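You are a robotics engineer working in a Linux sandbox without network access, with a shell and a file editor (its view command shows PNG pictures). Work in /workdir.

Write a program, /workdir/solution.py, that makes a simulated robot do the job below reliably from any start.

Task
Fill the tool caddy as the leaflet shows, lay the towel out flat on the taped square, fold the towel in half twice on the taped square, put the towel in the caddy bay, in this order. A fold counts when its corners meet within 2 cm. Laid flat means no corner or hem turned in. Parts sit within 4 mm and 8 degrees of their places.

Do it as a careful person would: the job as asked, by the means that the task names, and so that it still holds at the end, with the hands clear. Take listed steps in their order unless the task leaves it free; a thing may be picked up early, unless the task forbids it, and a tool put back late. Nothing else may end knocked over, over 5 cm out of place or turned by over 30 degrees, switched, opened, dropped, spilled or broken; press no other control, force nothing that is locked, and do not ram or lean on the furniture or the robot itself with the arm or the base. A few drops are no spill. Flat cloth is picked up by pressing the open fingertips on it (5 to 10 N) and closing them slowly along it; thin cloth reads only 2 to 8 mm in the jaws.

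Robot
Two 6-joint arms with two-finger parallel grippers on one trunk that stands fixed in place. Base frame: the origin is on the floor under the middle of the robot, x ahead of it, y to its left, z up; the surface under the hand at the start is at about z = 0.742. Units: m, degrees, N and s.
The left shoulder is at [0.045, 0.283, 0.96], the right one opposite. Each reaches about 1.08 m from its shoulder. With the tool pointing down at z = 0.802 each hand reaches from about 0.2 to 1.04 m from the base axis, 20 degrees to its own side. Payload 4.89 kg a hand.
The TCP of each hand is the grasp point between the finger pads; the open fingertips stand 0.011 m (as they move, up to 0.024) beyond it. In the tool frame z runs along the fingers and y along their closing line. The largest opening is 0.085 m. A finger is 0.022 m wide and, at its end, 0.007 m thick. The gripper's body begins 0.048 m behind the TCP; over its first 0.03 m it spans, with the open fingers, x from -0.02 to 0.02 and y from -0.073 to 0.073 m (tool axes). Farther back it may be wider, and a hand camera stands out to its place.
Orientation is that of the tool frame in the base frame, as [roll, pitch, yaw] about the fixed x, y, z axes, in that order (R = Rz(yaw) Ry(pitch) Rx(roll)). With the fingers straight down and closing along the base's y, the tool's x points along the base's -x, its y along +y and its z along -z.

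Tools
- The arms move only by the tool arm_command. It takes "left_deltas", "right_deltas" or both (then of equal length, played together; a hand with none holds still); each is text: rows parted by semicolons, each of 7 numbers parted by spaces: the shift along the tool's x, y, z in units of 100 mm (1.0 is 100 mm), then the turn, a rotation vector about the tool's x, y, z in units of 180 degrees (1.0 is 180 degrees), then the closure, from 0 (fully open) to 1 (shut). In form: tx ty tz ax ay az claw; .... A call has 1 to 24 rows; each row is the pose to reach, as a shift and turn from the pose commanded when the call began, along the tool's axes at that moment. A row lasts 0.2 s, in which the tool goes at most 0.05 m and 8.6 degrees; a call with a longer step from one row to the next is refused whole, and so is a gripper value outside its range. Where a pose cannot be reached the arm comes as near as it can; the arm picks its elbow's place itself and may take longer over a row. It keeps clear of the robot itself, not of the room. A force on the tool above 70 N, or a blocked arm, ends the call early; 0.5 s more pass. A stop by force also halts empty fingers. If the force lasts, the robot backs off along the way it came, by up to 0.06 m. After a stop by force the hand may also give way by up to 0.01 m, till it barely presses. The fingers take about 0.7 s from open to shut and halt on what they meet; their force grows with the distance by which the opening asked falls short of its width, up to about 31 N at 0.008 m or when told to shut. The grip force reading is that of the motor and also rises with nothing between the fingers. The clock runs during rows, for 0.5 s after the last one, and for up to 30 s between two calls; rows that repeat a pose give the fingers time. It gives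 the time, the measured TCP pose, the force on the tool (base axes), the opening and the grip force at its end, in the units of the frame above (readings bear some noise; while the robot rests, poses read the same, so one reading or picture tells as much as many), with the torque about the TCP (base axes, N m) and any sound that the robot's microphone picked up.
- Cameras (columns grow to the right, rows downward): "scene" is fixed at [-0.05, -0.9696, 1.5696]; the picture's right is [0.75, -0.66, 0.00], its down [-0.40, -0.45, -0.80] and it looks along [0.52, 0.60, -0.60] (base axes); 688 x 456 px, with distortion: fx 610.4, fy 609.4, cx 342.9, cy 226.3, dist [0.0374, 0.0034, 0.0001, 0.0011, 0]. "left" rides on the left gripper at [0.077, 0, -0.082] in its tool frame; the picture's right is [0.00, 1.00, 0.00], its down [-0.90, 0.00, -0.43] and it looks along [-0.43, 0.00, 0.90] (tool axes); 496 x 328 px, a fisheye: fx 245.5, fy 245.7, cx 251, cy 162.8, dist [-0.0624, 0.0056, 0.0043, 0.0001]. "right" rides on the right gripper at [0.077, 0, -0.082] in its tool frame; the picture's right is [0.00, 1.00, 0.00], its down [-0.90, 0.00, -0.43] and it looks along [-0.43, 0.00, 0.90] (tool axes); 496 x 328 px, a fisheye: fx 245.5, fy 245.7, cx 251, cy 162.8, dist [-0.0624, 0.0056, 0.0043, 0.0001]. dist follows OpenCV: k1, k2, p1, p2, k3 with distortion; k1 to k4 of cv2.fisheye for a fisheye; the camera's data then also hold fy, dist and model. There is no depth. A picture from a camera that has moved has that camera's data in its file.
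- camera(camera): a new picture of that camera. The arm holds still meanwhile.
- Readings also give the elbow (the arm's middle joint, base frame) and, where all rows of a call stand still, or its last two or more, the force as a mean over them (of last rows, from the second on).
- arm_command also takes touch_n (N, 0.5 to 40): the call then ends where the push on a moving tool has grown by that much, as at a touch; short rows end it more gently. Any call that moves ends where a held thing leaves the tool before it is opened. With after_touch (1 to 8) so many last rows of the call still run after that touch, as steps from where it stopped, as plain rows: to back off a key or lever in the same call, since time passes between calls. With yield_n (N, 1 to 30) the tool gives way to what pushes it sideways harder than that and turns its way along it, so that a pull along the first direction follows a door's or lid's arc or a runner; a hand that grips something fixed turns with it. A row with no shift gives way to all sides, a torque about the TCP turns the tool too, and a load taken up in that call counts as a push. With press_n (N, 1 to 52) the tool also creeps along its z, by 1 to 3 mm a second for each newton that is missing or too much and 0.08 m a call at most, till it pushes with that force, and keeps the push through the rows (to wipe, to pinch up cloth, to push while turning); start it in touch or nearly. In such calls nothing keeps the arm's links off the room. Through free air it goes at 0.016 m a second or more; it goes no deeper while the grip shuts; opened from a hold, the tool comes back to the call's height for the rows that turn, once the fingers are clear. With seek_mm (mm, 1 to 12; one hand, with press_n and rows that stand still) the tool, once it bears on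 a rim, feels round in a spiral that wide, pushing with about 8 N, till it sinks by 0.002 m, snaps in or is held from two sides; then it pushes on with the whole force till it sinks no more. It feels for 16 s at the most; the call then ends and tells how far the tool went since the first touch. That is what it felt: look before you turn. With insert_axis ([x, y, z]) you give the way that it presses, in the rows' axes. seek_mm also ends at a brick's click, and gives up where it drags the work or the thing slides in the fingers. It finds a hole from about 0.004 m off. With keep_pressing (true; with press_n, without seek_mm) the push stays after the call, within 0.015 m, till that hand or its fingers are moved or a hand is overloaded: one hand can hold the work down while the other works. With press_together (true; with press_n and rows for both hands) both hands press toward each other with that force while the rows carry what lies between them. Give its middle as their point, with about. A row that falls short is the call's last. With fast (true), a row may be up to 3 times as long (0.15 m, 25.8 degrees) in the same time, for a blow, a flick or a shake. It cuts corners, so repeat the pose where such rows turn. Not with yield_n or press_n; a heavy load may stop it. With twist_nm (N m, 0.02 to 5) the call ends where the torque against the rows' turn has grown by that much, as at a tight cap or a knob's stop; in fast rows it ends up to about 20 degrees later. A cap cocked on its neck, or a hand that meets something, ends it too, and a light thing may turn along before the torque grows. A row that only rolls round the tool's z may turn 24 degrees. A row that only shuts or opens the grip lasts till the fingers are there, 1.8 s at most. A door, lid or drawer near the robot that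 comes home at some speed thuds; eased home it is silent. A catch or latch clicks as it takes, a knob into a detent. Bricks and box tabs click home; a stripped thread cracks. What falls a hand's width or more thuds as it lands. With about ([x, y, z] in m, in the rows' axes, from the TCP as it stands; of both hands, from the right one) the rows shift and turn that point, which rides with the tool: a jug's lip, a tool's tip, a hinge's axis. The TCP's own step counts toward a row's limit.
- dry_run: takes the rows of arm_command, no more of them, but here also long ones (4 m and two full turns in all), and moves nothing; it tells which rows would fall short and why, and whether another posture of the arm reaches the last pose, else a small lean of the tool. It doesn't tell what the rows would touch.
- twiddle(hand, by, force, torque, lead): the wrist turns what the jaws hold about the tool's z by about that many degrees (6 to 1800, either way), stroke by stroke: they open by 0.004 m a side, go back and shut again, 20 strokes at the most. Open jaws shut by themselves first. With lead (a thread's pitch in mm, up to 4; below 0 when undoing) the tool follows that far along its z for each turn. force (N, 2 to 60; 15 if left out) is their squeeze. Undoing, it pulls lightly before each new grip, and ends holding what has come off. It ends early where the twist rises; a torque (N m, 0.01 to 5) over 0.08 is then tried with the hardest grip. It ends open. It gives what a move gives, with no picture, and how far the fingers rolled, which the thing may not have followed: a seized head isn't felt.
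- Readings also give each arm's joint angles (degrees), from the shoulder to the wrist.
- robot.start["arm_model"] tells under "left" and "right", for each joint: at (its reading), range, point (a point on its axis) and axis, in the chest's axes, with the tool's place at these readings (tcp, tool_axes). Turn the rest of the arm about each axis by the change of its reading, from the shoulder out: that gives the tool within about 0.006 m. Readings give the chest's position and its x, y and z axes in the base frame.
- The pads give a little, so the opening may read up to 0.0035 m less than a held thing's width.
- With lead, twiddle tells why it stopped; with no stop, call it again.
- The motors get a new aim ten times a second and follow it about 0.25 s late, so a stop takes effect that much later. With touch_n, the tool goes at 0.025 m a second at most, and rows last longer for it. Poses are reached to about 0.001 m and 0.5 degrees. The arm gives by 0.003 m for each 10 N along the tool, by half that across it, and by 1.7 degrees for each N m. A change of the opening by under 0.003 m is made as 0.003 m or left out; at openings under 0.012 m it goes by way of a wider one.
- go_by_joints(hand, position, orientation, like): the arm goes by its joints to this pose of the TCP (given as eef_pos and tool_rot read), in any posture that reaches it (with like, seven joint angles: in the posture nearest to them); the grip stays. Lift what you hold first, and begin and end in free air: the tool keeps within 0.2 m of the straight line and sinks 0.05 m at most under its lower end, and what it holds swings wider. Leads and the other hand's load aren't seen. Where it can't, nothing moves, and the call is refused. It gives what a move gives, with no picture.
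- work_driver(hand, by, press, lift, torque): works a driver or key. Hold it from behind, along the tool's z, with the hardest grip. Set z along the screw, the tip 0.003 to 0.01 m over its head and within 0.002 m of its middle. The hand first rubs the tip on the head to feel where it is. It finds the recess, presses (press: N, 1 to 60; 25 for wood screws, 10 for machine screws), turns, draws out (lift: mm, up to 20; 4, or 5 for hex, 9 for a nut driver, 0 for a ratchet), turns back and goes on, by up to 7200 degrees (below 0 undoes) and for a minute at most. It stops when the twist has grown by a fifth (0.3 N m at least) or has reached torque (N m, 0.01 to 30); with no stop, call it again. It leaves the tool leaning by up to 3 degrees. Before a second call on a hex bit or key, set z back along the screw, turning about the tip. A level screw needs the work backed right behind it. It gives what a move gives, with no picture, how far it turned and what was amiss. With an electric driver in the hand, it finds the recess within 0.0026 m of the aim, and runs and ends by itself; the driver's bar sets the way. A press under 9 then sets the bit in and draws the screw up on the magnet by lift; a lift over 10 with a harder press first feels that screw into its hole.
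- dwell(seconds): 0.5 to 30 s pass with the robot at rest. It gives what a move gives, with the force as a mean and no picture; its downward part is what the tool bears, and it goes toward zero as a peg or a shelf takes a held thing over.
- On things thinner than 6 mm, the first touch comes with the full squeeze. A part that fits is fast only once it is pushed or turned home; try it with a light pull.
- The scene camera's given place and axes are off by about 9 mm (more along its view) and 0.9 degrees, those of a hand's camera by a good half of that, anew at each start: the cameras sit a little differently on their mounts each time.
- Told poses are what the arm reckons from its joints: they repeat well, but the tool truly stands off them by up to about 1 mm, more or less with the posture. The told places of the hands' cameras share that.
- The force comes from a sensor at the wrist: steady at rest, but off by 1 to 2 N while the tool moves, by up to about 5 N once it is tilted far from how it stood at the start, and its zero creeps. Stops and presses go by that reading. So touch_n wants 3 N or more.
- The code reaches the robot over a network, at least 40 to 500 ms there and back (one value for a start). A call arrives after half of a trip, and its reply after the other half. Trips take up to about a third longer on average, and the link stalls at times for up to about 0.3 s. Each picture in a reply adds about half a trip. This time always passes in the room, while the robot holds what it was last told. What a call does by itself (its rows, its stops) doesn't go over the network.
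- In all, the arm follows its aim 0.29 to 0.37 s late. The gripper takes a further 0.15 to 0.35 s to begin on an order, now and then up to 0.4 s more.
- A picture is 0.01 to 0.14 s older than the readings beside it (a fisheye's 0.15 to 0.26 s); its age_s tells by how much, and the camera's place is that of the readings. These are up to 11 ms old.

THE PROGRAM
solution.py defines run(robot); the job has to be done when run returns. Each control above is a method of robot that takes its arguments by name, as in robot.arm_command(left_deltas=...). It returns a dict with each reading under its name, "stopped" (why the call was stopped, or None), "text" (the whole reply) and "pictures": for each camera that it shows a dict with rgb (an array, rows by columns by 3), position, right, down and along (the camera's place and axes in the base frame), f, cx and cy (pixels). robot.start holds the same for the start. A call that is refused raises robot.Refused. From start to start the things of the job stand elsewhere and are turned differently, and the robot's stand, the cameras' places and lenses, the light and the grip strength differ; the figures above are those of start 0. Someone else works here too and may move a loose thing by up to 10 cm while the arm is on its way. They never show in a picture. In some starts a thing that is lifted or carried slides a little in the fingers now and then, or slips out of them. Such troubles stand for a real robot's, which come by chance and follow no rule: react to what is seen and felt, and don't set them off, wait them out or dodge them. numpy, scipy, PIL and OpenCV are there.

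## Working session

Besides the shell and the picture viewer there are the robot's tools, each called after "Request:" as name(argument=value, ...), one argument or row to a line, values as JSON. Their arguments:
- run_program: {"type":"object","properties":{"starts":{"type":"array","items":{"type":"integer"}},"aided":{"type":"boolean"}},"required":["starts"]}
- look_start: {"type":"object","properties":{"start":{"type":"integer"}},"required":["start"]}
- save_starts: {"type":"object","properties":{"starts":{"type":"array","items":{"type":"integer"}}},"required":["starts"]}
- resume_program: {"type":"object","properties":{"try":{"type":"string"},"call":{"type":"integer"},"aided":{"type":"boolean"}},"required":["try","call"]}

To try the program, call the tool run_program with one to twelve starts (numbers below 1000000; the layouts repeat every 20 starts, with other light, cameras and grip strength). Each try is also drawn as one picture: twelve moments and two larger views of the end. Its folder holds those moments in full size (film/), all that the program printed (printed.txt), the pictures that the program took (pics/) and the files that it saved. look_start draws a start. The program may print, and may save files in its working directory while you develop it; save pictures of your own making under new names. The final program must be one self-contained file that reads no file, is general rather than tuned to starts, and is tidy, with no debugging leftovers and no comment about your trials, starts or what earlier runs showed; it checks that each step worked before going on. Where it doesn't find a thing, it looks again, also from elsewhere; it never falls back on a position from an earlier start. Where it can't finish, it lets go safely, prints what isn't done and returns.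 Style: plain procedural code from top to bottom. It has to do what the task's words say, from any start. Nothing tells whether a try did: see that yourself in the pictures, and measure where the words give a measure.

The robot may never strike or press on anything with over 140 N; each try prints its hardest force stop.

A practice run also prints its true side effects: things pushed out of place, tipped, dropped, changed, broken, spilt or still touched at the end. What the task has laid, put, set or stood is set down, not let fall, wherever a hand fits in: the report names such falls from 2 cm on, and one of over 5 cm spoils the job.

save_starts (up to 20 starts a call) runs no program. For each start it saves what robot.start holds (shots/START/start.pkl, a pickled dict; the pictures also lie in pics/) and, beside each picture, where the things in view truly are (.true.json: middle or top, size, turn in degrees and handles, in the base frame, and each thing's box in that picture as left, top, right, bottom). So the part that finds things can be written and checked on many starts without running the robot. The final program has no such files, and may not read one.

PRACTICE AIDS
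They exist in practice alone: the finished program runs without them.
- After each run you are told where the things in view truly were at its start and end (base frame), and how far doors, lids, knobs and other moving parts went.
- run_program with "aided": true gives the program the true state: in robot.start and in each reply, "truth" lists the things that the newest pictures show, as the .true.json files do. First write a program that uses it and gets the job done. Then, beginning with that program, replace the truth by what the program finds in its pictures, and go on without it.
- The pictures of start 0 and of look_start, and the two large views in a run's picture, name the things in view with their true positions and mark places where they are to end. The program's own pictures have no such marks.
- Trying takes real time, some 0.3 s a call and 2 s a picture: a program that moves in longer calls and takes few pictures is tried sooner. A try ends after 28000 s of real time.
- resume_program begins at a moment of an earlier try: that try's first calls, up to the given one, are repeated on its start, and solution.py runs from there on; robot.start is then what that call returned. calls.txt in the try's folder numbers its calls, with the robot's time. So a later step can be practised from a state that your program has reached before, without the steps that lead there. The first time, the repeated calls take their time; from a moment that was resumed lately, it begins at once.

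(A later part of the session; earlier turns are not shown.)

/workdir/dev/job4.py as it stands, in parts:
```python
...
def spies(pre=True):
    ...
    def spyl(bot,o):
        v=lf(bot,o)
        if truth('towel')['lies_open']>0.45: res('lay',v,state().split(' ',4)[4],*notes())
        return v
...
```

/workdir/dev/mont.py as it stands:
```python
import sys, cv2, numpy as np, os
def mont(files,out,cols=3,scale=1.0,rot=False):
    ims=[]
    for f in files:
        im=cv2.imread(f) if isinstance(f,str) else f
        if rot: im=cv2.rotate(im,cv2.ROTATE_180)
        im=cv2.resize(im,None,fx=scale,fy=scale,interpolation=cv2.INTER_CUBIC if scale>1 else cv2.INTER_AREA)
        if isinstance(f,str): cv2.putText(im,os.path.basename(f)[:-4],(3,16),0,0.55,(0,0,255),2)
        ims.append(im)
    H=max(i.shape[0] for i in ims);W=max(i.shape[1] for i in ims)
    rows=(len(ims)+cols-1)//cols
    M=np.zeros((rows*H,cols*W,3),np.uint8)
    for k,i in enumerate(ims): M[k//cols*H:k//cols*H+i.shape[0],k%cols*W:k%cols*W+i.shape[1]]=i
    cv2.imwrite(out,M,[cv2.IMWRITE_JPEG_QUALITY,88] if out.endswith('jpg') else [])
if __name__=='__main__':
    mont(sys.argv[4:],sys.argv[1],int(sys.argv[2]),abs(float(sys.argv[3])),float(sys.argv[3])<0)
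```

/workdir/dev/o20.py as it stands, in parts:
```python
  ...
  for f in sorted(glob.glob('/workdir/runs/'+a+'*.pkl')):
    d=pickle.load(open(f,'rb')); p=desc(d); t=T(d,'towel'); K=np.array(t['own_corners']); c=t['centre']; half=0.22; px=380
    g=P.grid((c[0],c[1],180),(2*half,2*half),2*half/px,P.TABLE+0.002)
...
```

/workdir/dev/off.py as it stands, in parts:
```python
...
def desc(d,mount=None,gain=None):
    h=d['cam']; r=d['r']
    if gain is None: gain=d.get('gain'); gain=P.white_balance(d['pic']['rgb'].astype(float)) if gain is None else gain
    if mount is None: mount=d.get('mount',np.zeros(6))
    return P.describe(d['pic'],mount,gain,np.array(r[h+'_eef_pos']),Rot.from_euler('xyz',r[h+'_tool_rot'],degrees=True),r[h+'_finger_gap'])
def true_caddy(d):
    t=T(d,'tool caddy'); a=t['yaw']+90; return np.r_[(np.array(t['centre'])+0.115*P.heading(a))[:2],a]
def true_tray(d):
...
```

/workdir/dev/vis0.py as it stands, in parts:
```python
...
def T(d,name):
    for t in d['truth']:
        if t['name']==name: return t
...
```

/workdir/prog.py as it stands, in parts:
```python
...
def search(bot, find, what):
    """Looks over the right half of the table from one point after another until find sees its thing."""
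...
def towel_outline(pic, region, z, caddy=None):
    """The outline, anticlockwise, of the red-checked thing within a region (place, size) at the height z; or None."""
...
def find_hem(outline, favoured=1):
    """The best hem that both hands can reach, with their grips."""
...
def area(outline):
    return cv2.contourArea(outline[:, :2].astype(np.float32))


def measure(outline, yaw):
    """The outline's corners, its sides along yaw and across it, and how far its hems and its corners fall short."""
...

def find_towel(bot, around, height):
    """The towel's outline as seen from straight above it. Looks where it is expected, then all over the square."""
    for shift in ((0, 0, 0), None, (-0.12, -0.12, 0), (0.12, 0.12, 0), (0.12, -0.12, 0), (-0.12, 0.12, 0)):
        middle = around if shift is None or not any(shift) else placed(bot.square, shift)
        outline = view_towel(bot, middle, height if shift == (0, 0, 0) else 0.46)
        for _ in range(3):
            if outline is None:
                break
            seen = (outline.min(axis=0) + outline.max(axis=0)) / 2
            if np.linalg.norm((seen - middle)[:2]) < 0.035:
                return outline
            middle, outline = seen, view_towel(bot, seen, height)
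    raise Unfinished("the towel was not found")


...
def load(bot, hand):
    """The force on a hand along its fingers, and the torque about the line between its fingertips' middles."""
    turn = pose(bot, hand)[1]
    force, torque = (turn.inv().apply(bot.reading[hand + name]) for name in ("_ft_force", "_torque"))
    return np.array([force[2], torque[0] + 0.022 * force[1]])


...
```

View /workdir/v/a.png

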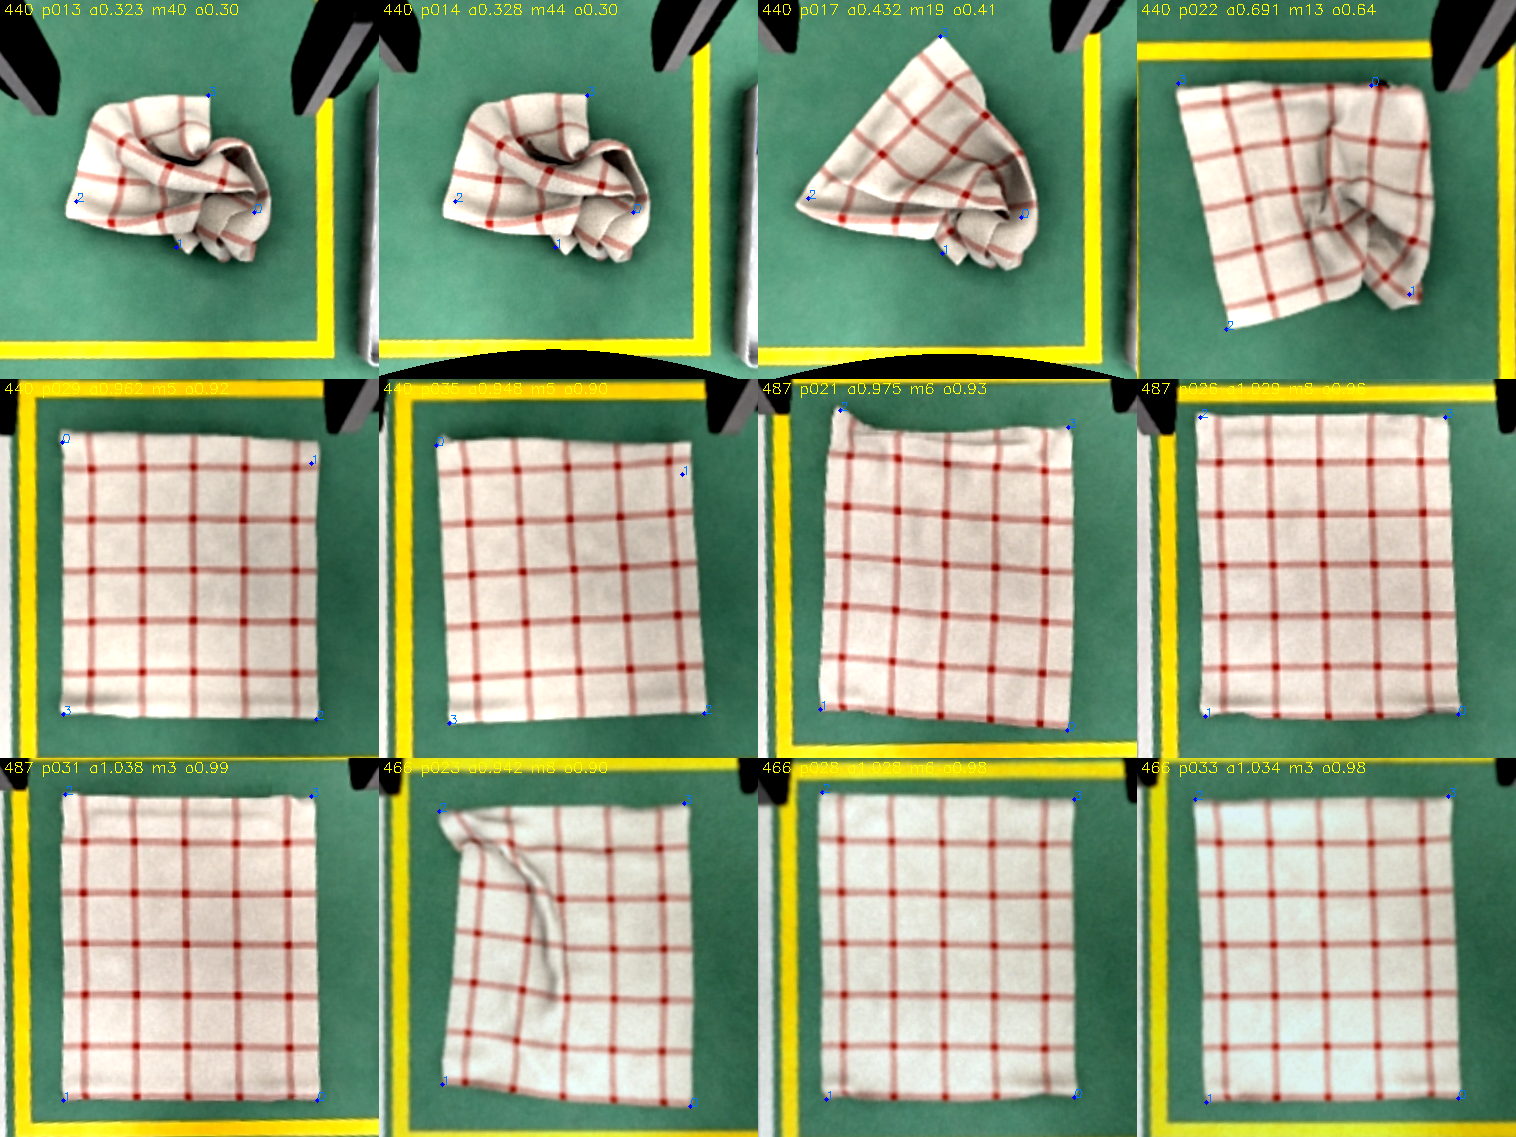

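```bash
cd /workdir/dev; cat > o22.py <<'E'
from off import *
import sys
from itertools import permutations
seen={}
for f in sorted(glob.glob('/workdir/runs/04[05689]_start*/p0*_left_find_towel.pkl')+glob.glob('/workdir/runs/050_start*/p0*_left_find_towel.pkl')):
    L=int(f.split('start')[1].split('/')[0])%20
    nxt=glob.glob(f.rsplit('/',1)[0]+'/p%03d_left_*'%(int(f.rsplit('/',1)[1][1:4])+1))
    if not nxt or 'find_towel' in nxt[0]: continue
    key=f.rsplit('/',1)[0]; n=seen[key]=seen.get(key,-1)+1
    if n>(1 if '/049' in f or '/050' in f else 0): continue
    d=pickle.load(open(f,'rb')); t=T(d,'towel')
    if t['lies_open']>0.55: continue
    p=desc(d); K=np.array(t['own_corners'])
    o=P.towel_outline(p,((*t['centre'][:2],0),(0.7,0.7)),P.TABLE+0.002,true_caddy(d) if T(d,'tool caddy') else None)
    try: h=P.find_hem(o)
    except Exception as e: print(L,n,'none'); continue
    print('L%02d %d %s'%(L,n,key[-12:].replace('_start',':')),' '.join('%d(%2d) s%5.2f'%(np.linalg.norm(K-c.tip,axis=1).argmin(),1000*np.linalg.norm(K-c.tip,axis=1).min(),c.score) for c in h.ends.values()),'len %d span %d score %.2f'%(1000*h.length,1000*np.linalg.norm(h.ends['left'].tip-h.ends['right'].tip),h.score))
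E
python o22.py | sort | awk '{k=$1$2; c[k]++; if(c[k]<=2 || $1=="L07"|| $1=="L00") print}'
```

```text
L00 0 045:320 3( 4) s 0.65 2(23) s 0.69 len 265 span 217 score 1.74
L00 0 048:400 3( 2) s 0.61 2(23) s 0.70 len 265 span 216 score 1.71
L00 0 049:420 3( 1) s 0.62 2(22) s 0.72 len 264 span 216 score 1.73
L00 0 050:440 3( 1) s 0.63 2(23) s 0.66 len 265 span 216 score 1.69
L00 1 049:420 0(57) s 0.07 3( 1) s 0.71 len 310 span 275 score 0.44
L00 1 050:440 0(26) s-0.17 3( 3) s 0.75 len 264 span 252 score 0.67
L01 0 046:341 3( 1) s 0.82 2( 2) s 0.78 len 295 span 263 score 1.99
L01 0 048:401 3( 4) s 0.79 2( 2) s 0.72 len 297 span 263 score 1.91
L02 0 045:322 3(26) s 0.36 2( 1) s 0.74 len 276 span 233 score 1.48
L02 0 046:342 3(24) s 0.31 2( 5) s 0.82 len 277 span 233 score 1.52
L02 1 049:402 3(47) s-0.09 2(11) s 0.59 len 276 span 266 score 0.93
L02 1 049:422 3(42) s 0.02 2(15) s 0.60 len 270 span 262 score 1.04
L03 0 045:323 3( 3) s 0.74 2( 3) s 0.82 len 301 span 249 score 1.93
L03 0 046:343 3( 3) s 0.77 2( 3) s 0.85 len 300 span 248 score 2.02
L03 1 049:423 3( 1) s 0.74 2(10) s 0.59 len 304 span 293 score 2.65
L03 1 050:443 3( 2) s 0.73 2( 7) s 0.58 len 301 span 291 score 2.62
L04 0 040:224 3( 1) s 0.75 2( 2) s 0.70 len 294 span 240 score 1.85
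L04 0 046:344 3( 4) s 0.71 2( 2) s 0.75 len 295 span 240 score 1.84
L05 0 045:325 3( 2) s 0.66 2( 1) s 0.83 len 301 span 228 score 1.86
L05 0 048:405 3( 3) s 0.62 2( 4) s 0.78 len 298 span 228 score 1.80
L06 0 040:226 3( 2) s 0.18 2(12) s 0.60 len 268 span 215 score 1.19
L06 0 046:346 3( 4) s 0.21 2(13) s 0.54 len 268 span 214 score 1.15
L06 1 049:406 3( 1) s 0.72 2( 5) s 0.82 len 297 span 281 score 2.86
L06 1 049:426 3( 1) s 0.74 2( 1) s 0.67 len 295 span 280 score 2.71
L07 0 045:327 3( 4) s 0.51 2( 1) s 0.86 len 292 span 235 score 1.76
L07 0 046:347 3( 2) s 0.45 2( 2) s 0.81 len 295 span 235 score 1.66
L07 0 046:367 3( 1) s 0.50 2( 1) s 0.88 len 295 span 236 score 1.76
L07 0 049:407 3( 2) s 0.46 2( 0) s 0.87 len 295 span 236 score 1.72
L07 0 049:427 3( 1) s 0.54 2( 2) s 0.83 len 295 span 236 score 1.77
L07 0 049:447 3( 3) s 0.49 2( 1) s 0.78 len 294 span 236 score 1.67
L07 0 050:467 3( 1) s 0.44 2( 2) s 0.79 len 295 span 235 score 1.63
L07 0 050:487 3( 2) s 0.56 2( 3) s 0.80 len 295 span 236 score 1.76
L07 0 050:507 3( 4) s 0.46 2( 2) s 0.79 len 294 span 235 score 1.66
L07 1 049:407 3( 2) s 0.67 2( 2) s 0.73 len 301 span 282 score 2.73
L07 1 049:427 3( 3) s 0.64 2( 3) s 0.77 len 301 span 281 score 2.73
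L07 1 049:447 3( 2) s 0.74 2( 2) s 0.79 len 300 span 282 score 2.85
L07 1 050:467 3( 1) s 0.81 2( 2) s 0.74 len 301 span 283 score 2.88
L07 1 050:487 3( 2) s 0.70 2( 6) s 0.76 len 301 span 284 score 2.77
L07 1 050:507 3( 1) s 0.70 2( 4) s 0.72 len 298 span 282 score 2.74
L08 0 048:408 3( 1) s 0.72 2( 5) s 0.88 len 294 span 237 score 1.98
L09 0 040:229 3( 3) s 0.72 2( 4) s 0.86 len 300 span 255 score 1.99
L09 0 046:349 3( 1) s 0.68 2( 1) s 0.88 len 300 span 256 score 1.98
L10 0 045:330 3( 5) s 0.71 2( 1) s 0.88 len 297 span 251 score 2.00
L10 0 046:350 3( 3) s 0.69 2( 2) s 0.84 len 297 span 250 score 1.94
L11 0 040:231 3( 2) s 0.76 2( 1) s 0.82 len 265 span 241 score 1.87
L11 0 049:411 3( 1) s 0.76 2( 1) s 0.80 len 270 span 241 score 1.77
L11 1 049:411 3( 0) s 0.72 2( 2) s 0.82 len 298 span 276 score 2.86
L12 0 045:332 3( 1) s 0.76 2( 2) s 0.74 len 279 span 235 score 1.80
L12 0 048:412 3( 1) s 0.74 2( 1) s 0.68 len 282 span 235 score 1.70
L13 0 046:353 3( 1) s 0.76 2( 4) s 0.83 len 297 span 253 score 1.97
L13 0 048:413 3( 1) s 0.82 2( 4) s 0.81 len 300 span 253 score 2.02
L14 0 050:414 3( 2) s 0.70 2( 2) s 0.83 len 295 span 249 score 1.93
L14 1 050:414 3( 2) s 0.77 2( 2) s 0.72 len 301 span 288 score 2.81
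L15 0 040:235 3( 1) s 0.74 2( 2) s 0.68 len 289 span 234 score 1.80
L15 0 045:335 3( 1) s 0.77 2( 1) s 0.78 len 291 span 235 score 1.92
L17 0 040:237 3( 1) s 0.73 2( 2) s 0.81 len 298 span 235 score 1.97
L17 0 045:337 3( 3) s 0.76 2( 2) s 0.80 len 298 span 235 score 1.99
L18 0 045:338 3( 1) s 0.71 2( 2) s 0.83 len 300 span 250 score 1.95
L18 0 046:358 3( 1) s 0.64 2( 3) s 0.82 len 300 span 249 score 1.87
```

```bash
cd /workdir; sed -n 330,692p prog.py
```

```text
def rectangle(size, z, spacing=0.004, corner=0.01):
    points, normals = [], []
    for axis, other in ((0, 1), (1, 0)):
        along = np.arange(corner - size[other] / 2, size[other] / 2 - corner, spacing)
        for side in (-1, 1):
            normal = side * np.eye(3)[axis]
            points += [normal * size[axis] / 2 + t * np.eye(3)[other] + z * Z for t in along]
            normals += [normal] * len(along)
    return np.array(points), np.array(normals)


def fit_outline(pic, image, outline, place, reaches):
    """Snaps an outline (points, normals) onto the edges where the image rises along the normals.

    Gives the place, how far the outline had to swell, the edge points seen and which of them agree.
    """
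    place, swell = np.array(place, float), 0.0
    for reach in reaches:
        normals = placed((0, 0, place[2]), outline[1])
        points = placed(place, outline[0]) + swell * normals
        steps = np.linspace(-reach, reach, 41)
        lines = points[:, None] + steps[:, None] * normals[:, None]
        pixel = np.linalg.norm(points.mean(axis=0) - pic.position) / pic.focal[0]
        rise = gaussian_filter1d(sample(pic, image, lines), 0.6 * pixel * 20 / reach, axis=1, order=1, mode="nearest")
        offsets, strength = steps[rise.argmax(axis=1)], np.maximum(rise.max(axis=1), 0)
        strength *= sample(pic, pic.free, lines).min(axis=1) > 0.5
        weight = np.sqrt(np.minimum(strength / (np.percentile(strength, 70) + 1e-9), 1.0))
        basis = np.c_[normals[:, :2], np.cross(points - level(place, 0), normals)[:, 2], np.ones(len(points))]
        change = least_squares(lambda v: np.r_[weight * (basis @ v - offsets) / (0.5 * pixel), v / [0.01, 0.01, 0.1, 0.002]],
                               np.zeros(4), loss="cauchy", x_scale=0.001).x
        place += [change[0], change[1], np.degrees(change[2])]
        swell += change[3]
    agree = (abs(basis @ change - offsets) < pixel) & (weight > 0.35)
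    return SimpleNamespace(place=place, swell=swell, seen=points + offsets[:, None] * normals, agree=agree)


def fit_mount(sightings, place):
    """How the camera sits on its mount, from edges of one thing seen in several pictures.

    Each sighting is (picture, points seen, the same points and their normals in the thing's frame).
    """
    rays = [(seen - pic.position) @ pic.axes.T for pic, seen, _, _ in sightings]

    def misfit(v):
        errors = [v[:6] / [0.003, 0.003, 0.006, 0.006, 0.006, 0.006]]
        for ray, (pic, _, points, normals) in zip(rays, sightings):
            pic = remounted(pic, v[:6])
            direction = ray @ pic.axes
            hits = pic.position + direction * ((points[:, 2] - pic.position[2]) / direction[:, 2])[:, None]
            off = np.sum((hits - placed(v[6:], points)) * placed((0, 0, v[8]), normals), axis=1)
            errors.append(off * pic.focal[0] / np.linalg.norm(ray, axis=1))
        return np.concatenate(errors)

    fit = least_squares(misfit, np.r_[np.zeros(6), place], loss="soft_l1", f_scale=0.7, x_scale="jac")
    return fit.x[:6], fit.x[6:], np.median(abs(fit.fun[6:]))


# ---------------------------------------------------------------- the caddy and the tray

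def caddy_pattern(points):
    block, bay = within(points, (0, 0), BLOCK_SIZE), within(points, (BAY_MIDDLE, 0), BAY_SIZE)
    by_block = within(points, (0, 0), np.add(BLOCK_SIZE, 0.03)) & ~block
    around = within(points, (CADDY_MIDDLE, 0), np.add(CADDY_SIZE, 0.03)) & ~within(points, (CADDY_MIDDLE, 0), CADDY_SIZE)
    taken = within(points, (0, 0), (0.024, 0.23)) | within(points, (0, 0.058), (0.056, 0.128))
    return [("blue", block & ~taken, 0.5), ("blue", by_block, -0.5), ("white", bay, 0.2), ("green", block | bay, -1.0),
            ("green", around, 0.3)]


def tray_pattern(points):
    tray = within(points, (0, 0), TRAY_SIZE)
    around = within(points, (0, 0), np.add(TRAY_SIZE, 0.03)) & ~tray
    return [("white", tray, 0.5), ("green", tray, -1.0), ("green", around, 0.5), ("white", around, -0.3)]


def find_caddy(pic, known=None):
    """The caddy's place, close to where it is known to have been or else anywhere on the table; or None."""
    if known is None:
        known = match(pic, caddy_pattern, (0.58, -0.2), 0.33, range(-180, 180, 6), BLOCK_TOP, 0.005)[0]
    place, score = match(pic, caddy_pattern, known, 0.04, known[2] + np.arange(-6, 6.1), BLOCK_TOP, 0.002)
    return place if score > 0.55 and abs(place - known)[:2].max() < 0.035 else None


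def shows_caddy(pic, caddy):
    return match(pic, caddy_pattern, caddy, 0.008, [caddy[2]], BLOCK_TOP, 0.002)[1] > 0.55


def find_hole(pic, caddy, part):
    """The middle of the part's hole, or None where it is filled or hidden."""
    spots = grid((*placed(caddy, part.hole * Y)[:2], caddy[2]), (0.02, 0.02), 0.001, BLOCK_TOP).reshape(-1, 1, 3)
    points, normals = circle(part.bore, 0.0)
    outside, inside = (sample(pic, pic.light * pic.blue, spots + points + side * normals) for side in (0.0015, -0.0015))
    spot = spots[np.log((outside + 0.05) / (inside + 0.05)).clip(-0.3, 0.3).mean(axis=1).argmax(), 0]
    rim = fit_outline(pic, pic.light, circle(part.bore, BLOCK_TOP), level(spot, 0), (0.003, 0.002))
    empty = sample(pic, pic.white + pic.yellow + pic.red, spot + points * 0.6).mean() < 0.1
    return level(rim.place, BLOCK_TOP) if empty and rim.agree.mean() > 0.6 and abs(rim.swell) < 0.002 else None


def sight_holes(pic, caddy):
    """The holes that a picture shows, as a sighting for fit_mount."""
    found = [(find_hole(pic, caddy, part), [0, part.hole, BLOCK_TOP]) for part in PARTS]
    found = np.array([pair for pair in found if pair[0] is not None]).reshape(-1, 2, 3).repeat(2, axis=0)
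    return pic, found[:, 0], found[:, 1], np.tile([X, Y], (len(found) // 2, 1))


def find_tray(pic, known=None):
    """The tray's place, close to where it is known to have been or else anywhere on the table; or None."""
    if known is None:
        place, score = match(pic, tray_pattern, (0.55, -0.35), 0.3, range(-90, 90, 5), TRAY_RIM, 0.005)
    else:
        place, score = match(pic, tray_pattern, known, 0.03, known[2] + np.arange(-9, 10, 3), TRAY_RIM, 0.004)
    rim = fit_outline(pic, -pic.rgb[..., 0], rectangle(TRAY_SIZE, TRAY_RIM), place, (0.01, 0.005, 0.003))
    ends = rim.agree[abs(rectangle(TRAY_SIZE, TRAY_RIM)[1][:, 0]) > 0]
    return rim.place if score > 0.6 and rim.agree.mean() > 0.3 and ends.mean() > 0.2 else None


def find_bowl(pic, part, around, span, foot):
    """The foot of the mortar or the sieve, standing upright at the height foot; or None."""
    z = foot + part.height
    points, normals = circle(BOWL_RADIUS, 0.0, 32)
    bare = (1 - pic.green) * (1 - pic.blue) * pic.free
    spots = grid(level(around, 0), (2 * span, 2 * span), 0.0015, z).reshape(-1, 1, 3)
    spots = spots[sample(pic, bare * (pic.light < 0.75), spots + 0.7 * points[::4]).mean(axis=1) > 0.7]
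    rim, inside = (sample(pic, pic.light, spots + points + side * normals) for side in (0.0012, -0.003))
    score = np.log((rim + 0.05) / (inside + 0.05)).clip(-0.2, 0.2).mean(axis=1) / 0.2
    score *= (sample(pic, pic.brass, spots + points).mean(axis=1) > 0.3) == (part.name == "sieve")
    if not (score > 0.7).any():
        return None
    fit = fit_outline(pic, pic.light, circle(BOWL_RADIUS, z), level(spots[score.argmax(), 0], 0), (0.003, 0.002))
    return level(fit.place, foot) if fit.agree.mean() > 0.5 else None


def is_seated(pic, caddy, part):
    """Whether the picture shows the part upright in its hole."""
    foot = placed(caddy, [0, part.hole, part.floor])
    if part.colour is None:
        seen = find_bowl(pic, part, foot, 0.015, part.floor)
        return seen is not None and np.linalg.norm(seen - foot) < 0.007
    shafts = grid(level(foot, 0), (0.014, 0.014), 0.001, foot[2]).reshape(-1, 1, 3) + np.outer(np.arange(0.028, 0.056, 0.002), Z)
    return sample(pic, getattr(pic, part.colour), shafts).mean(axis=1).max() > 0.5


def search(bot, find, what):
    """Looks over the right half of the table from one point after another until find sees its thing."""
    for x, y, yaw in ((0.58, -0.24, 0), (0.56, -0.40, 0), (0.62, -0.12, 0), (0.45, -0.3, 0), (0.55, -0.45, 60)):
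        place = find(look_from(bot, "right", np.array([x, y, 1.2]), yaw, -12))
        if place is not None:
            return place
    raise Unfinished("the %s was not found" % what)


def placing_yaw(caddy):
    """The hand's yaw over the block: jaws across the row, camera on the side of the holes still empty."""
    return nearest(caddy[2] + 90, 45)


def calibrate_right(bot):
    """Finds the caddy and, from its holes seen from all sides, how the right camera sits."""
    for _ in range(3):
        bot.caddy = search(bot, find_caddy, "caddy")
        sightings = []
        for shift, z, turn in ((0.05, 0.98, -90), (0, 0.895, -135), (0, 0.895, -85), (0, 0.895, -35),
                               (0, 0.895, 15), (-0.04, 0.96, 0)):
            hop(bot, "right", placed(bot.caddy, [0, shift, z]), down(placing_yaw(bot.caddy) + turn), OPEN, 0.89)
            pic = look(bot, "right")
            caddy = find_caddy(pic, bot.caddy)
            if caddy is None:
                break
            sightings.append(sight_holes(pic, caddy))
        sightings = [s for s in sightings if len(s[1]) >= 6]
        if len(sightings) >= 5:
            mount, caddy, misfit = fit_mount(sightings, bot.caddy)
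            if misfit < 0.5:
                bot.mount["right"], bot.caddy = mount, caddy
                return
    raise Unfinished("the caddy's holes could not be measured")


def locate_part(bot, part):
    """Looks at a part from close above. Gives its foot and the yaw to grip it with."""
    foot = placed(bot.tray, [part.stand, 0, TRAY_FLOOR])
    for _ in range(6):
        yaw = bot.tray[2] + part.turn
        pic = look_from(bot, "right", level(foot, 0.975) - 0.02 * heading(yaw), yaw, 0, OPEN)
        if part.colour is None:
            seen = find_bowl(pic, part, foot, 0.12, foot[2])
            if seen is None:
                seen = search(bot, lambda view: find_bowl(view, part, foot, 0.25, TRAY_FLOOR), part.name)
            raised = (within(relative(bot.tray, seen), (0, 0), TRAY_SIZE)
                      or within(relative(bot.caddy, seen), (BAY_MIDDLE, 0), BAY_SIZE))
            seen[2] = TRAY_FLOOR if raised else TABLE
        else:
            tray = find_tray(pic, bot.tray)
            bot.tray = search(bot, find_tray, "tray") if tray is None else tray
            seen = placed(bot.tray, [part.stand, 0, TRAY_FLOOR])
        if np.linalg.norm(seen - foot) < 0.012 and abs(seen - foot)[2] < 0.001 and pose(bot, "right")[0][2] < 0.95:
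            return seen, bot.tray[2] + part.turn
        foot = seen
    raise Unfinished("the %s was not found" % part.name)


def holds(bot, part):
    return bot.opening["right"] == 0 and abs(gap(bot, "right") - part.width) < 0.004


def carry_part(bot, part, way, **how):
    """Moves the right hand with a part in it. False if the part has slipped out."""
    arrived = move(bot, {"right": way}, **how)
    if not arrived and holds(bot, part) and "left the tool" not in str(bot.reading["stopped"]):
        raise Unfinished("the hand with the %s was stopped on its way" % part.name)
    return arrived and holds(bot, part)


def let_go_of_part(bot, part):
    move(bot, {"right": [(None, None, part.width + 0.016)]})
    travel(bot, {"right": [(level(pose(bot, "right")[0], max(0.90, pose(bot, "right")[0][2])),)]}, step=0.03)


def pick_part(bot, part):
    """Lifts a part clear of the others. Gives where its foot is in the tool frame, or None if it isn't held."""
    foot, yaw = locate_part(bot, part)
    grip = foot + part.grip * Z
    hop(bot, "right", foot + (part.height + 0.03) * Z, down(yaw), min(OPEN, part.width + 0.03), 0.893)
    if move(bot, {"right": [(grip, down(yaw))]}, touch_n=6):
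        move(bot, {"right": [(grip, down(yaw), part.width + 0.008)]})
        move(bot, {"right": [(None, None, 0.0)]})
    tcp, turn = pose(bot, "right")
    if (holds(bot, part) and carry_part(bot, part, [(tcp + 0.03 * Z,)], step=0.01)
            and carry_part(bot, part, [(level(tcp, CARRY_HEIGHT + part.grip),)], step=0.03)):
        return turn.inv().apply(foot - tcp) * [1, 0, 1]
    let_go_of_part(bot, part)
    return None


def locate_hole(bot, part):
    """Looks at the part's hole from close above, past the part in the jaws. None if that has slipped out."""
    for back in (0.015, 0.0, 0.03, 0.015):
        turn = down(placing_yaw(bot.caddy))
        tcp = placed(bot.caddy, [0, part.hole, CARRY_HEIGHT + part.grip]) - turn.apply((CAMERA[0] - back) * X)
        if not carry_part(bot, part, [(tcp, turn)]):
            return None
        pic = look(bot, "right")
        hole = find_hole(pic, bot.caddy, part) if shows_caddy(pic, bot.caddy) else None
        if hole is not None:
            bot.caddy[:2] += (hole - placed(bot.caddy, part.hole * Y))[:2]
            return hole
        bot.caddy = search(bot, find_caddy, "caddy")
    raise Unfinished("the hole for the %s was not found" % part.name)


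def insert_part(bot, part, foot):
    """Lowers the held part to the bottom of its hole, feeling for the hole if it meets the rim."""
    def depth():
        return BLOCK_TOP - pose(bot, "right")[0][2] + foot[2]

    for _ in range(4):
        hole = locate_hole(bot, part)
        turn = down(placing_yaw(bot.caddy))
        at_rim = None if hole is None else hole - turn.apply(foot)
        if hole is None or not carry_part(bot, part, [(level(at_rim, CARRY_HEIGHT + part.grip), turn),
                                                      (at_rim + 0.022 * Z,)], step=0.03):
            return False
        if move(bot, {"right": [(at_rim + 0.003 * Z, turn)]}, touch_n=4):
            move(bot, {"right": [(at_rim + (part.floor - BLOCK_TOP - 0.005) * Z, turn)]}, step=0.002, touch_n=4)
        if depth() < BLOCK_TOP - part.floor - 0.002:
            move(bot, {"right": [()]}, rows=10, press_n=5)
        if depth() < 0.005:
            move(bot, {"right": [()]}, rows=3, press_n=8, seek_mm=4)
        if depth() > 0.005:
            return True
        if not carry_part(bot, part, [(level(pose(bot, "right")[0], CARRY_HEIGHT + part.grip),)], step=0.02):
            return False
    raise Unfinished("the %s would not go into its hole" % part.name)


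def square_blade(bot, part):
    """Pinches the seated spatula's flat blade, which turns it along the row."""
    tcp, turn = pose(bot, "right")
    move(bot, {"right": [(None, None, 0.022)]})
    travel(bot, {"right": [(tcp + (part.height - part.grip + 0.006) * Z, turn)]}, step=0.02)
    move(bot, {"right": [(None, None, 0.0)]}, rows=8, hold=3)


def check_seat(bot, part):
    for back in (0.06, 0.04, 0.08):
        yaw = placing_yaw(bot.caddy)
        pic = look_from(bot, "right", placed(bot.caddy, [0, part.hole, 0.98]) - back * heading(yaw), yaw, 0, OPEN)
        if is_seated(pic, bot.caddy, part):
            return True
        bot.caddy = search(bot, find_caddy, "caddy")
    return False


def seat_part(bot, part):
    for _ in range(5):
        foot = pick_part(bot, part)
        if foot is None:
            continue
        inserted = insert_part(bot, part, foot)
        if inserted and part.name == "spatula":
            square_blade(bot, part)
        let_go_of_part(bot, part)
        if inserted and check_seat(bot, part):
            return
    raise Unfinished("the %s could not be put in its place" % part.name)


def fill_caddy(bot):
    calibrate_right(bot)
    bot.tray = search(bot, find_tray, "tray")
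    for part in PARTS:
        seat_part(bot, part)


# ---------------------------------------------------------------- the taped square

def square_pattern(points):
    return [("yellow", within(points, (0, 0), (SQUARE,) * 2) & ~within(points, (0, 0), (SQUARE - 2 * TAPE,) * 2), 1.0)]


def find_square(pic):
    place, score = match(pic, square_pattern, (0.6, 0.2), 0.25, range(-45, 45, 3), TABLE, 0.006)
    return place if score > 0.4 else None


def sight_tape(pic, square):
    """The edges of the tape that a picture shows, as a sighting for fit_mount."""
    outer, inner = rectangle((SQUARE,) * 2, TABLE, 0.01, 0.025), rectangle((SQUARE - 2 * TAPE,) * 2, TABLE, 0.01)
    points, normals = np.r_[outer[0], inner[0]], np.r_[-outer[1], inner[1]]
    seen = placed(square, points)
    across = placed((0, 0, square[2]), normals)
    steps = np.linspace(-0.02, 0.02, 81)
    lines = seen[:, None] + steps[:, None] * across[:, None]
    rise = gaussian_filter1d(sample(pic, pic.rgb[..., 0] - pic.rgb[..., 2], lines), 2.5, axis=1, order=1, mode="nearest")
    seen += steps[rise.argmax(axis=1), None] * across
    clear = (sample(pic, pic.yellow * pic.free, seen + 0.006 * across) > 0.5) & (sample(pic, pic.green * pic.free, seen - 0.007 * across) > 0.5)
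    return pic, seen[clear], points[clear], normals[clear]


def calibrate_left(bot):
    """Finds the taped square and, from its edges seen from several sides, how the left camera sits."""
    for x, y in ((0.56, 0.22), (0.62, 0.12), (0.48, 0.32)):
        square = find_square(look_from(bot, "left", np.array([x, y, 1.22]), 0, -12, OPEN))
        if square is None:
            continue
        sightings = [sight_tape(look_from(bot, "left", placed(square, eye), yaw, pitch), square) for eye, yaw, pitch in (
            ((-0.02, 0.02, 1.2), 0, -12), ((-0.05, 0.08, 1.12), -70, -5), ((-0.05, -0.03, 1.12), 55, -8),
            ((-0.13, 0.02, 1.06), 0, 8))]
        if min(len(sighting[1]) for sighting in sightings) > 60:
            mount, square, misfit = fit_mount(sightings, square)
            if misfit < 0.6:
                bot.mount["left"], bot.square = mount, square
                return
    raise Unfinished("the taped square was not found")


# ---------------------------------------------------------------- seeing the towel

def towel_outline(pic, region, z, caddy=None):
    """The outline, anticlockwise, of the red-checked thing within a region (place, size) at the height z; or None."""
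    ground = grid(*region, CELL, z)
    table = cv2.morphologyEx((sample(pic, pic.green + pic.yellow, ground) > 0.5).astype(np.uint8), cv2.MORPH_OPEN, np.ones((5, 5)))
    if table.any():
        cv2.fillConvexPoly(table, cv2.convexHull(cv2.findNonZero(table)), 1)
```

```bash
cd /workdir/dev; cat > o23.py <<'E'
import glob,re,sys,numpy as np
from scipy.spatial.transform import Rotation as R
# o23.py runglob : last pinch (stow) of each try: roll(mm):uneven(force) after press and after closing
for f in sorted(glob.glob(f'/workdir/runs/{sys.argv[1]}/log.txt')):
    L=open(f).read().split('\n'); out=[]
    for l in L:
        if "'press_n': 9" in l and ' | r ' not in l:
            m=re.search(r'([lr]) \[([^\]]*)\] F\[([^\]]*)\] T\[([^\]]*)\] R\[([^\]]*)\] gap ([\d.]+)',l)
            rot=R.from_euler('xyz',eval('['+m[5]+']'),degrees=True); F=rot.inv().apply(eval('['+m[3]+']')); T=rot.inv().apply(eval('['+m[4]+']')); s=float(m[6])+0.007
            out.append('%.1f:%+.1f(%.0f) z%.1f gap%.1f'%(1000*rot.apply([0,1,0])[2]*s,(T[0]+0.022*F[1])/(max(-F[2],4)*s/2),-F[2],1000*(eval(m[2])[2]-.742),1000*float(m[6])))
        if '##   BAY' in l or '##   TWICE' in l: out.append(l[5:].split(' centre')[0])
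    if len(out)>3: print(f.split('/')[-2][:3],f.split('/')[-2][-3:],' | '.join(out))
E
python o23.py '04[89]*'
```

```text
048 400 TWICE [4,1,2] [1,-6,10] [-5,-5,13] S11/15 g[51,62] | BAYA  [8,3,5] [7,-7,6] [5,-6,17] S10/15 | -3.1:+0.2(10) z22.0 gap69.0 | -1.3:+3.9(10) z30.5 gap4.7 | BAYB  [12,7,5] [6,-8,7] [4,-7,14] S15/17
048 401 TWICE [5,3,2] [5,-5,9] [4,-3,11] S8/11 g[49,32] | -3.2:+0.5(9) z18.1 gap71.6 | -1.4:+1.6(8) z27.2 gap6.7 | BAYA  [8,4,5] [3,-10,8] [0,-11,11] S17/18 | BAYB  [9,2,5] [5,-12,9] [3,-12,12] S15/17
048 404 TWICE [5,-1,3] [8,-1,9] [2,1,10] S7/11 g[45,59] | BAYA  [6,-2,5] [6,-5,9] [2,-2,17] S7/12 | -3.2:-0.0(8) z21.8 gap68.9 | -1.2:+1.5(8) z30.3 gap4.8 | BAYB  [7,4,5] [8,-8,6] [4,-10,15] S14/17
048 405 TWICE [4,1,2] [7,5,12] [1,9,13] S8/14 g[46,61] | BAYA  [5,7,5] [7,13,7] [-2,9,20] S14/17 | -2.1:-1.1(11) z39.7 gap69.5 | -0.8:-0.3(9) z31.5 gap3.4 | BAYB  [28,70,5] [8,43,10] [4,3,15] S75/75
048 410 TWICE [7,1,2] [6,3,9] [0,-2,13] S8/13 g[106,63] | BAYA  [13,4,5] [12,2,8] [9,0,18] S13/15 | -3.0:-0.3(10) z23.0 gap69.3 | -1.6:+0.9(8) z31.1 gap8.3 | BAYB  [33,-6,5] [32,-13,7] [30,-11,12] S34/34
048 413 TWICE [5,2,2] [5,2,9] [-1,-1,11] S5/10 g[48,64] | -3.3:+0.3(10) z17.5 gap72.0 | -1.4:+0.5(8) z26.5 gap5.9 | BAYA  [10,10,5] [6,4,7] [3,1,13] S14/14 | BAYB  [11,8,5] [11,2,7] [4,-5,14] S13/16
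048 415 TWICE [5,0,2] [9,1,9] [7,6,12] S9/14 g[41,60] | -3.3:-0.2(10) z17.0 gap71.5 | -1.3:+0.6(9) z26.0 gap4.8 | BAYA  [10,6,7] [9,2,8] [8,0,10] S11/11 | BAYB  [10,7,5] [7,2,9] [6,-2,15] S12/14
048 417 TWICE [3,-4,3] [2,-10,8] [-4,-7,14] S9/15 g[59,67] | -3.2:+0.2(9) z17.3 gap72.5 | -1.5:+0.6(9) z26.3 gap7.3 | BAYA  [-9,-10,6] [-1,-12,7] [-5,-14,13] S14/16 | BAYB  [1,-5,6] [11,-16,5] [6,-19,15] S20/22
049 411 TWICE [5,2,1] [13,-4,7] [7,-1,12] S13/14 g[36,56] | -3.1:+0.4(9) z17.6 gap72.8 | -1.1:+4.2(10) z26.9 gap3.6 | BAY   [22,-28,5] [28,-42,10] [21,-48,14] S51/52
049 420 TWICE [4,1,4] [2,0,16] [-24,3,13] S28/29 g[40,32] | -3.1:-0.2(9) z17.8 gap72.8 | -1.2:+2.5(8) z27.3 gap4.8 | BAY   [12,11,5] [7,-1,16] [-12,-5,15] S28/30
049 423 TWICE [22,1,2] [22,-17,5] [26,-16,13] S30/32 g[27,34] | -3.5:+1.1(10) z17.0 gap73.3 | -1.8:+4.4(8) z28.3 gap9.1 | BAY   [21,11,6] [26,-13,5] [25,-21,11] S32/33
049 426 TWICE [6,7,2] [0,1,16] [-13,2,15] S19/23 g[44,31] | -3.1:-0.0(9) z16.7 gap73.3 | -1.3:+3.0(8) z26.6 gap6.0 | BAY   [14,4,5] [8,-3,13] [3,-1,14] S14/15
049 442 TWICE [3,4,2] [9,0,10] [8,3,15] S9/16 g[48,33] | -3.2:-0.2(8) z16.9 gap73.2 | -1.4:-0.6(8) z27.1 gap6.3 | BAY   [4,3,6] [14,0,9] [10,0,10] S13/14
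049 447 TWICE [2,1,2] [5,8,11] [-2,2,14] S8/13 g[84,64] | -3.2:+0.2(9) z16.4 gap73.6 | -1.4:-2.2(10) z26.4 gap6.0 | BAY   [6,-3,6] [5,-6,8] [1,-13,12] S13/14
049 462 TWICE [11,17,4] [-1,-2,10] [2,5,15] S22/22 g[43,35] | -3.1:+0.2(9) z17.1 gap73.7 | -1.4:-1.1(8) z27.0 gap7.4 | BAY   [7,24,5] [-6,-9,7] [-3,-8,12] S36/36
```

```bash
cd /workdir; for d in 045_start327 046_start347 046_start367; do grep -E '^ *[0-9]+ ' runs/$d/log.txt | tail -3 | cut -c1-420; echo; done; grep -h "out of reach" runs/04[5-9]*/log.txt runs/050*/log.txt | sed -E 's/^ *[0-9]+ +[0-9.]+ +[0-9]+ +([a-z_-]+) .*\[["'"'"']([a-z]+ hand).*\((row [0-9]+: )?([^;]*);.*/\1 \2 \4/' | cut -c1-120 | sort | uniq -c | sort -rn | head -20
```

```text
221   pic 45 left find_towel
222  390.1  879 hover              l [0.6036,0.2579,1.0957] F[0.6,-1.2,-0.2] gap 0.0853 g0 | r [0.3995,-0.4694,1.018] F[-0.1,0.0,-0.3] gap 0.0853 g0  
223  396.1  885 hover              l [0.7816,0.5801,0.8721] F[0.5,-0.6,0.4] gap 0.0504 g0 | r [0.7409,0.3987,0.936] F[-3.0,-1.0,1.8] gap 0.0484 g0  ['right hand out of reach, approached as far as the arm can: row 22 (row 22: joint 3 at its end (1 is at the shoulder); short by 0.012 m and 2.0 degrees)']

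121   pic 27 left find_towel
122  219.5  587 hover              l [0.6603,0.1407,1.1751] F[0.3,-0.4,-0.3] gap 0.0853 g0 | r [0.4016,-0.4711,1.0205] F[-0.1,0.3,0.0] gap 0.0853 g0  
123  225.5  592 hover              l [0.7663,0.2967,0.8768] F[0.1,0.2,0.0] gap 0.0480 g0 | r [0.5468,0.3088,0.9211] F[-0.3,-0.1,0.9] gap 0.0484 g0  ['left hand out of reach, approached as far as the arm can: row 22 (row 22: joint 6 at its end (1 is at the shoulder); short by 0.006 m and 3.0 degrees)']

106   pic 27 left find_towel
107  175.1  436 hover              l [0.6611,0.1401,1.1761] F[-0.2,-0.4,-0.3] gap 0.0853 g0 | r [0.3996,-0.4707,1.0195] F[-0.7,-0.2,-0.1] gap 0.0853 g0  
108  180.4  440 hover              l [0.7571,-0.0102,0.9082] F[-0.6,0.1,0.3] gap 0.0513 g0 | r [0.5376,-0.0638,0.9302] F[0.5,0.0,-0.1] gap 0.0513 g0  ['left hand out of reach, approached as far as the arm can: row 20 (row 20: joint 6 at its end (1 is at the shoulder); short by 0.012 m and 6.0 degrees)']

      5 sweep right hand 1 is at the shoulder)
      3 touch_down left hand the arm would meet the robot's body
      2 hover left hand 1 is at the shoulder)
      1 third left hand 1 is at the shoulder)
      1 pat left hand the arm would meet the robot's body
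      1 hover right hand 1 is at the shoulder)
      1 hover left hand the arm would meet the robot's body
```

```bash
cd /workdir; grep "robot's body" runs/04[5-9]*/log.txt runs/050*/log.txt | cut -c1-130; cd dev; cat > o24.py <<'E'
from off import *
import sys
for tag,yaw in (('once',30),('twice',30)):
  for f in sorted(glob.glob('/workdir/runs/04[89]_start*/p0*_left_%s.pkl'%tag)):
    d=pickle.load(open(f,'rb')); t=T(d,'towel'); p=desc(d); K=np.array(t['own_corners'])
    o=P.towel_outline(p,((*t['centre'][:2],0),(0.7,0.7)),P.TABLE+0.002,true_caddy(d) if T(d,'tool caddy') else None)
    m=P.measure(o,yaw); D=np.linalg.norm(K[:,None]-K,axis=-1)
    e=D.max() if tag=='twice' else max(np.sort(D,axis=1)[:,1])
    print(tag,f.split('/')[-2][:3],f.split('/')[-2][-3:],'err %2d'%(1000*e),'along',(1000*m.along).astype(int),'across',(1000*m.across).astype(int),'dent %d blunt %d'%(1000*m.dent,1000*m.blunt),'area %.3f'%(P.area(o)/np.prod(P.TOWEL)))
E
python o24.py
```

```text
runs/049_start402/log.txt: 79  148.6  522 hover              l [0.313,0.4147,0.8177] F[-1.4,-0.7,0.7] gap 0.0455 g0 | r [0.3134,0.
runs/049_start402/log.txt: 87  159.3  551 pat                l [0.322,0.4109,0.8019] F[-0.9,0.4,1.0] gap 0.0000 g16 | r [0.3211,0.
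runs/049_start402/log.txt:130  241.3  824 touch_down         l [0.3649,0.2568,0.8014] F[0.2,0.0,1.0] gap 0.0493 g0 | r [0.4254,0.1
runs/050_start482/log.txt: 68  100.4  277 touch_down         l [0.3341,0.4006,0.7861] F[-0.2,0.3,0.6] gap 0.0493 g0 | r [0.3141,0.
runs/050_start522/log.txt: 70   99.7  287 touch_down         l [0.3266,0.3985,0.8011] F[0.1,0.2,0.6] gap 0.0496 g0 | r [0.3094,0.1
once 048 400 err  7 along [301 302] across [177 179] dent 2 blunt 3 area 0.532
once 048 401 err  6 along [300 299] across [177 179] dent 4 blunt 5 area 0.528
once 048 403 err  7 along [303 302] across [180 177] dent 4 blunt 7 area 0.534
once 048 404 err  6 along [300 301] across [178 178] dent 4 blunt 3 area 0.530
once 048 405 err  5 along [299 303] across [179 179] dent 3 blunt 5 area 0.532
once 048 408 err  5 along [300 301] across [180 177] dent 3 blunt 5 area 0.530
once 048 409 err  4 along [300 300] across [179 177] dent 4 blunt 3 area 0.529
once 048 410 err  7 along [301 301] across [177 179] dent 3 blunt 4 area 0.531
once 048 412 err  7 along [303 302] across [178 179] dent 6 blunt 4 area 0.536
once 048 413 err  6 along [302 302] across [180 179] dent 4 blunt 6 area 0.535
once 048 415 err  8 along [300 301] across [178 179] dent 3 blunt 4 area 0.531
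once 048 417 err  5 along [298 301] across [178 177] dent 5 blunt 4 area 0.527
once 049 402 err 22 along [301 301] across [179 177] dent 6 blunt 7 area 0.532
once 049 411 err  6 along [302 302] across [180 178] dent 4 blunt 5 area 0.534
once 049 420 err 18 along [303 300] across [179 183] dent 7 blunt 10 area 0.539
once 049 423 err 18 along [298 303] across [179 183] dent 13 blunt 17 area 0.535
once 049 426 err 15 along [295 300] across [179 179] dent 3 blunt 2 area 0.528
once 049 442 err  6 along [304 301] across [182 179] dent 4 blunt 8 area 0.539
once 049 447 err  7 along [298 301] across [179 180] dent 4 blunt 4 area 0.532
once 049 462 err 21 along [304 292] across [181 177] dent 11 blunt 15 area 0.527
twice 048 400 err 15 along [153 153] across [187 187] dent 8 blunt 9 area 0.282
twice 048 401 err 11 along [151 153] across [185 185] dent 5 blunt 8 area 0.278
twice 048 403 err 17 along [155 153] across [193 186] dent 12 blunt 15 area 0.286
twice 048 404 err 11 along [156 152] across [181 184] dent 5 blunt 7 area 0.278
twice 048 405 err 14 along [155 150] across [177 185] dent 1 blunt 3 area 0.274
twice 048 408 err 12 along [155 153] across [185 184] dent 3 blunt 5 area 0.281
twice 048 409 err 12 along [154 152] across [185 182] dent 5 blunt 7 area 0.277
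twice 048 410 err 13 along [155 150] across [184 183] dent 4 blunt 6 area 0.276
twice 048 412 err 12 along [157 153] across [184 184] dent 2 blunt 4 area 0.283
twice 048 413 err 10 along [157 152] across [185 185] dent 4 blunt 6 area 0.282
twice 048 415 err 14 along [153 153] across [175 188] dent 3 blunt 5 area 0.276
twice 048 417 err 15 along [152 152] across [188 182] dent 2 blunt 3 area 0.278
twice 049 411 err 14 along [156 157] across [187 185] dent 9 blunt 13 area 0.287
twice 049 420 err 29 along [156 150] across [181 181] dent 2 blunt 2 area 0.275
twice 049 423 err 32 along [160 139] across [168 190] dent 4 blunt 6 area 0.263
twice 049 426 err 23 along [157 148] across [182 187] dent 2 blunt 3 area 0.279
twice 049 442 err 16 along [150 154] across [181 186] dent 4 blunt 6 area 0.278
twice 049 447 err 13 along [153 150] across [182 184] dent 3 blunt 4 area 0.275
twice 049 462 err 22 along [153 148] across [183 186] dent 7 blunt 8 area 0.275
```

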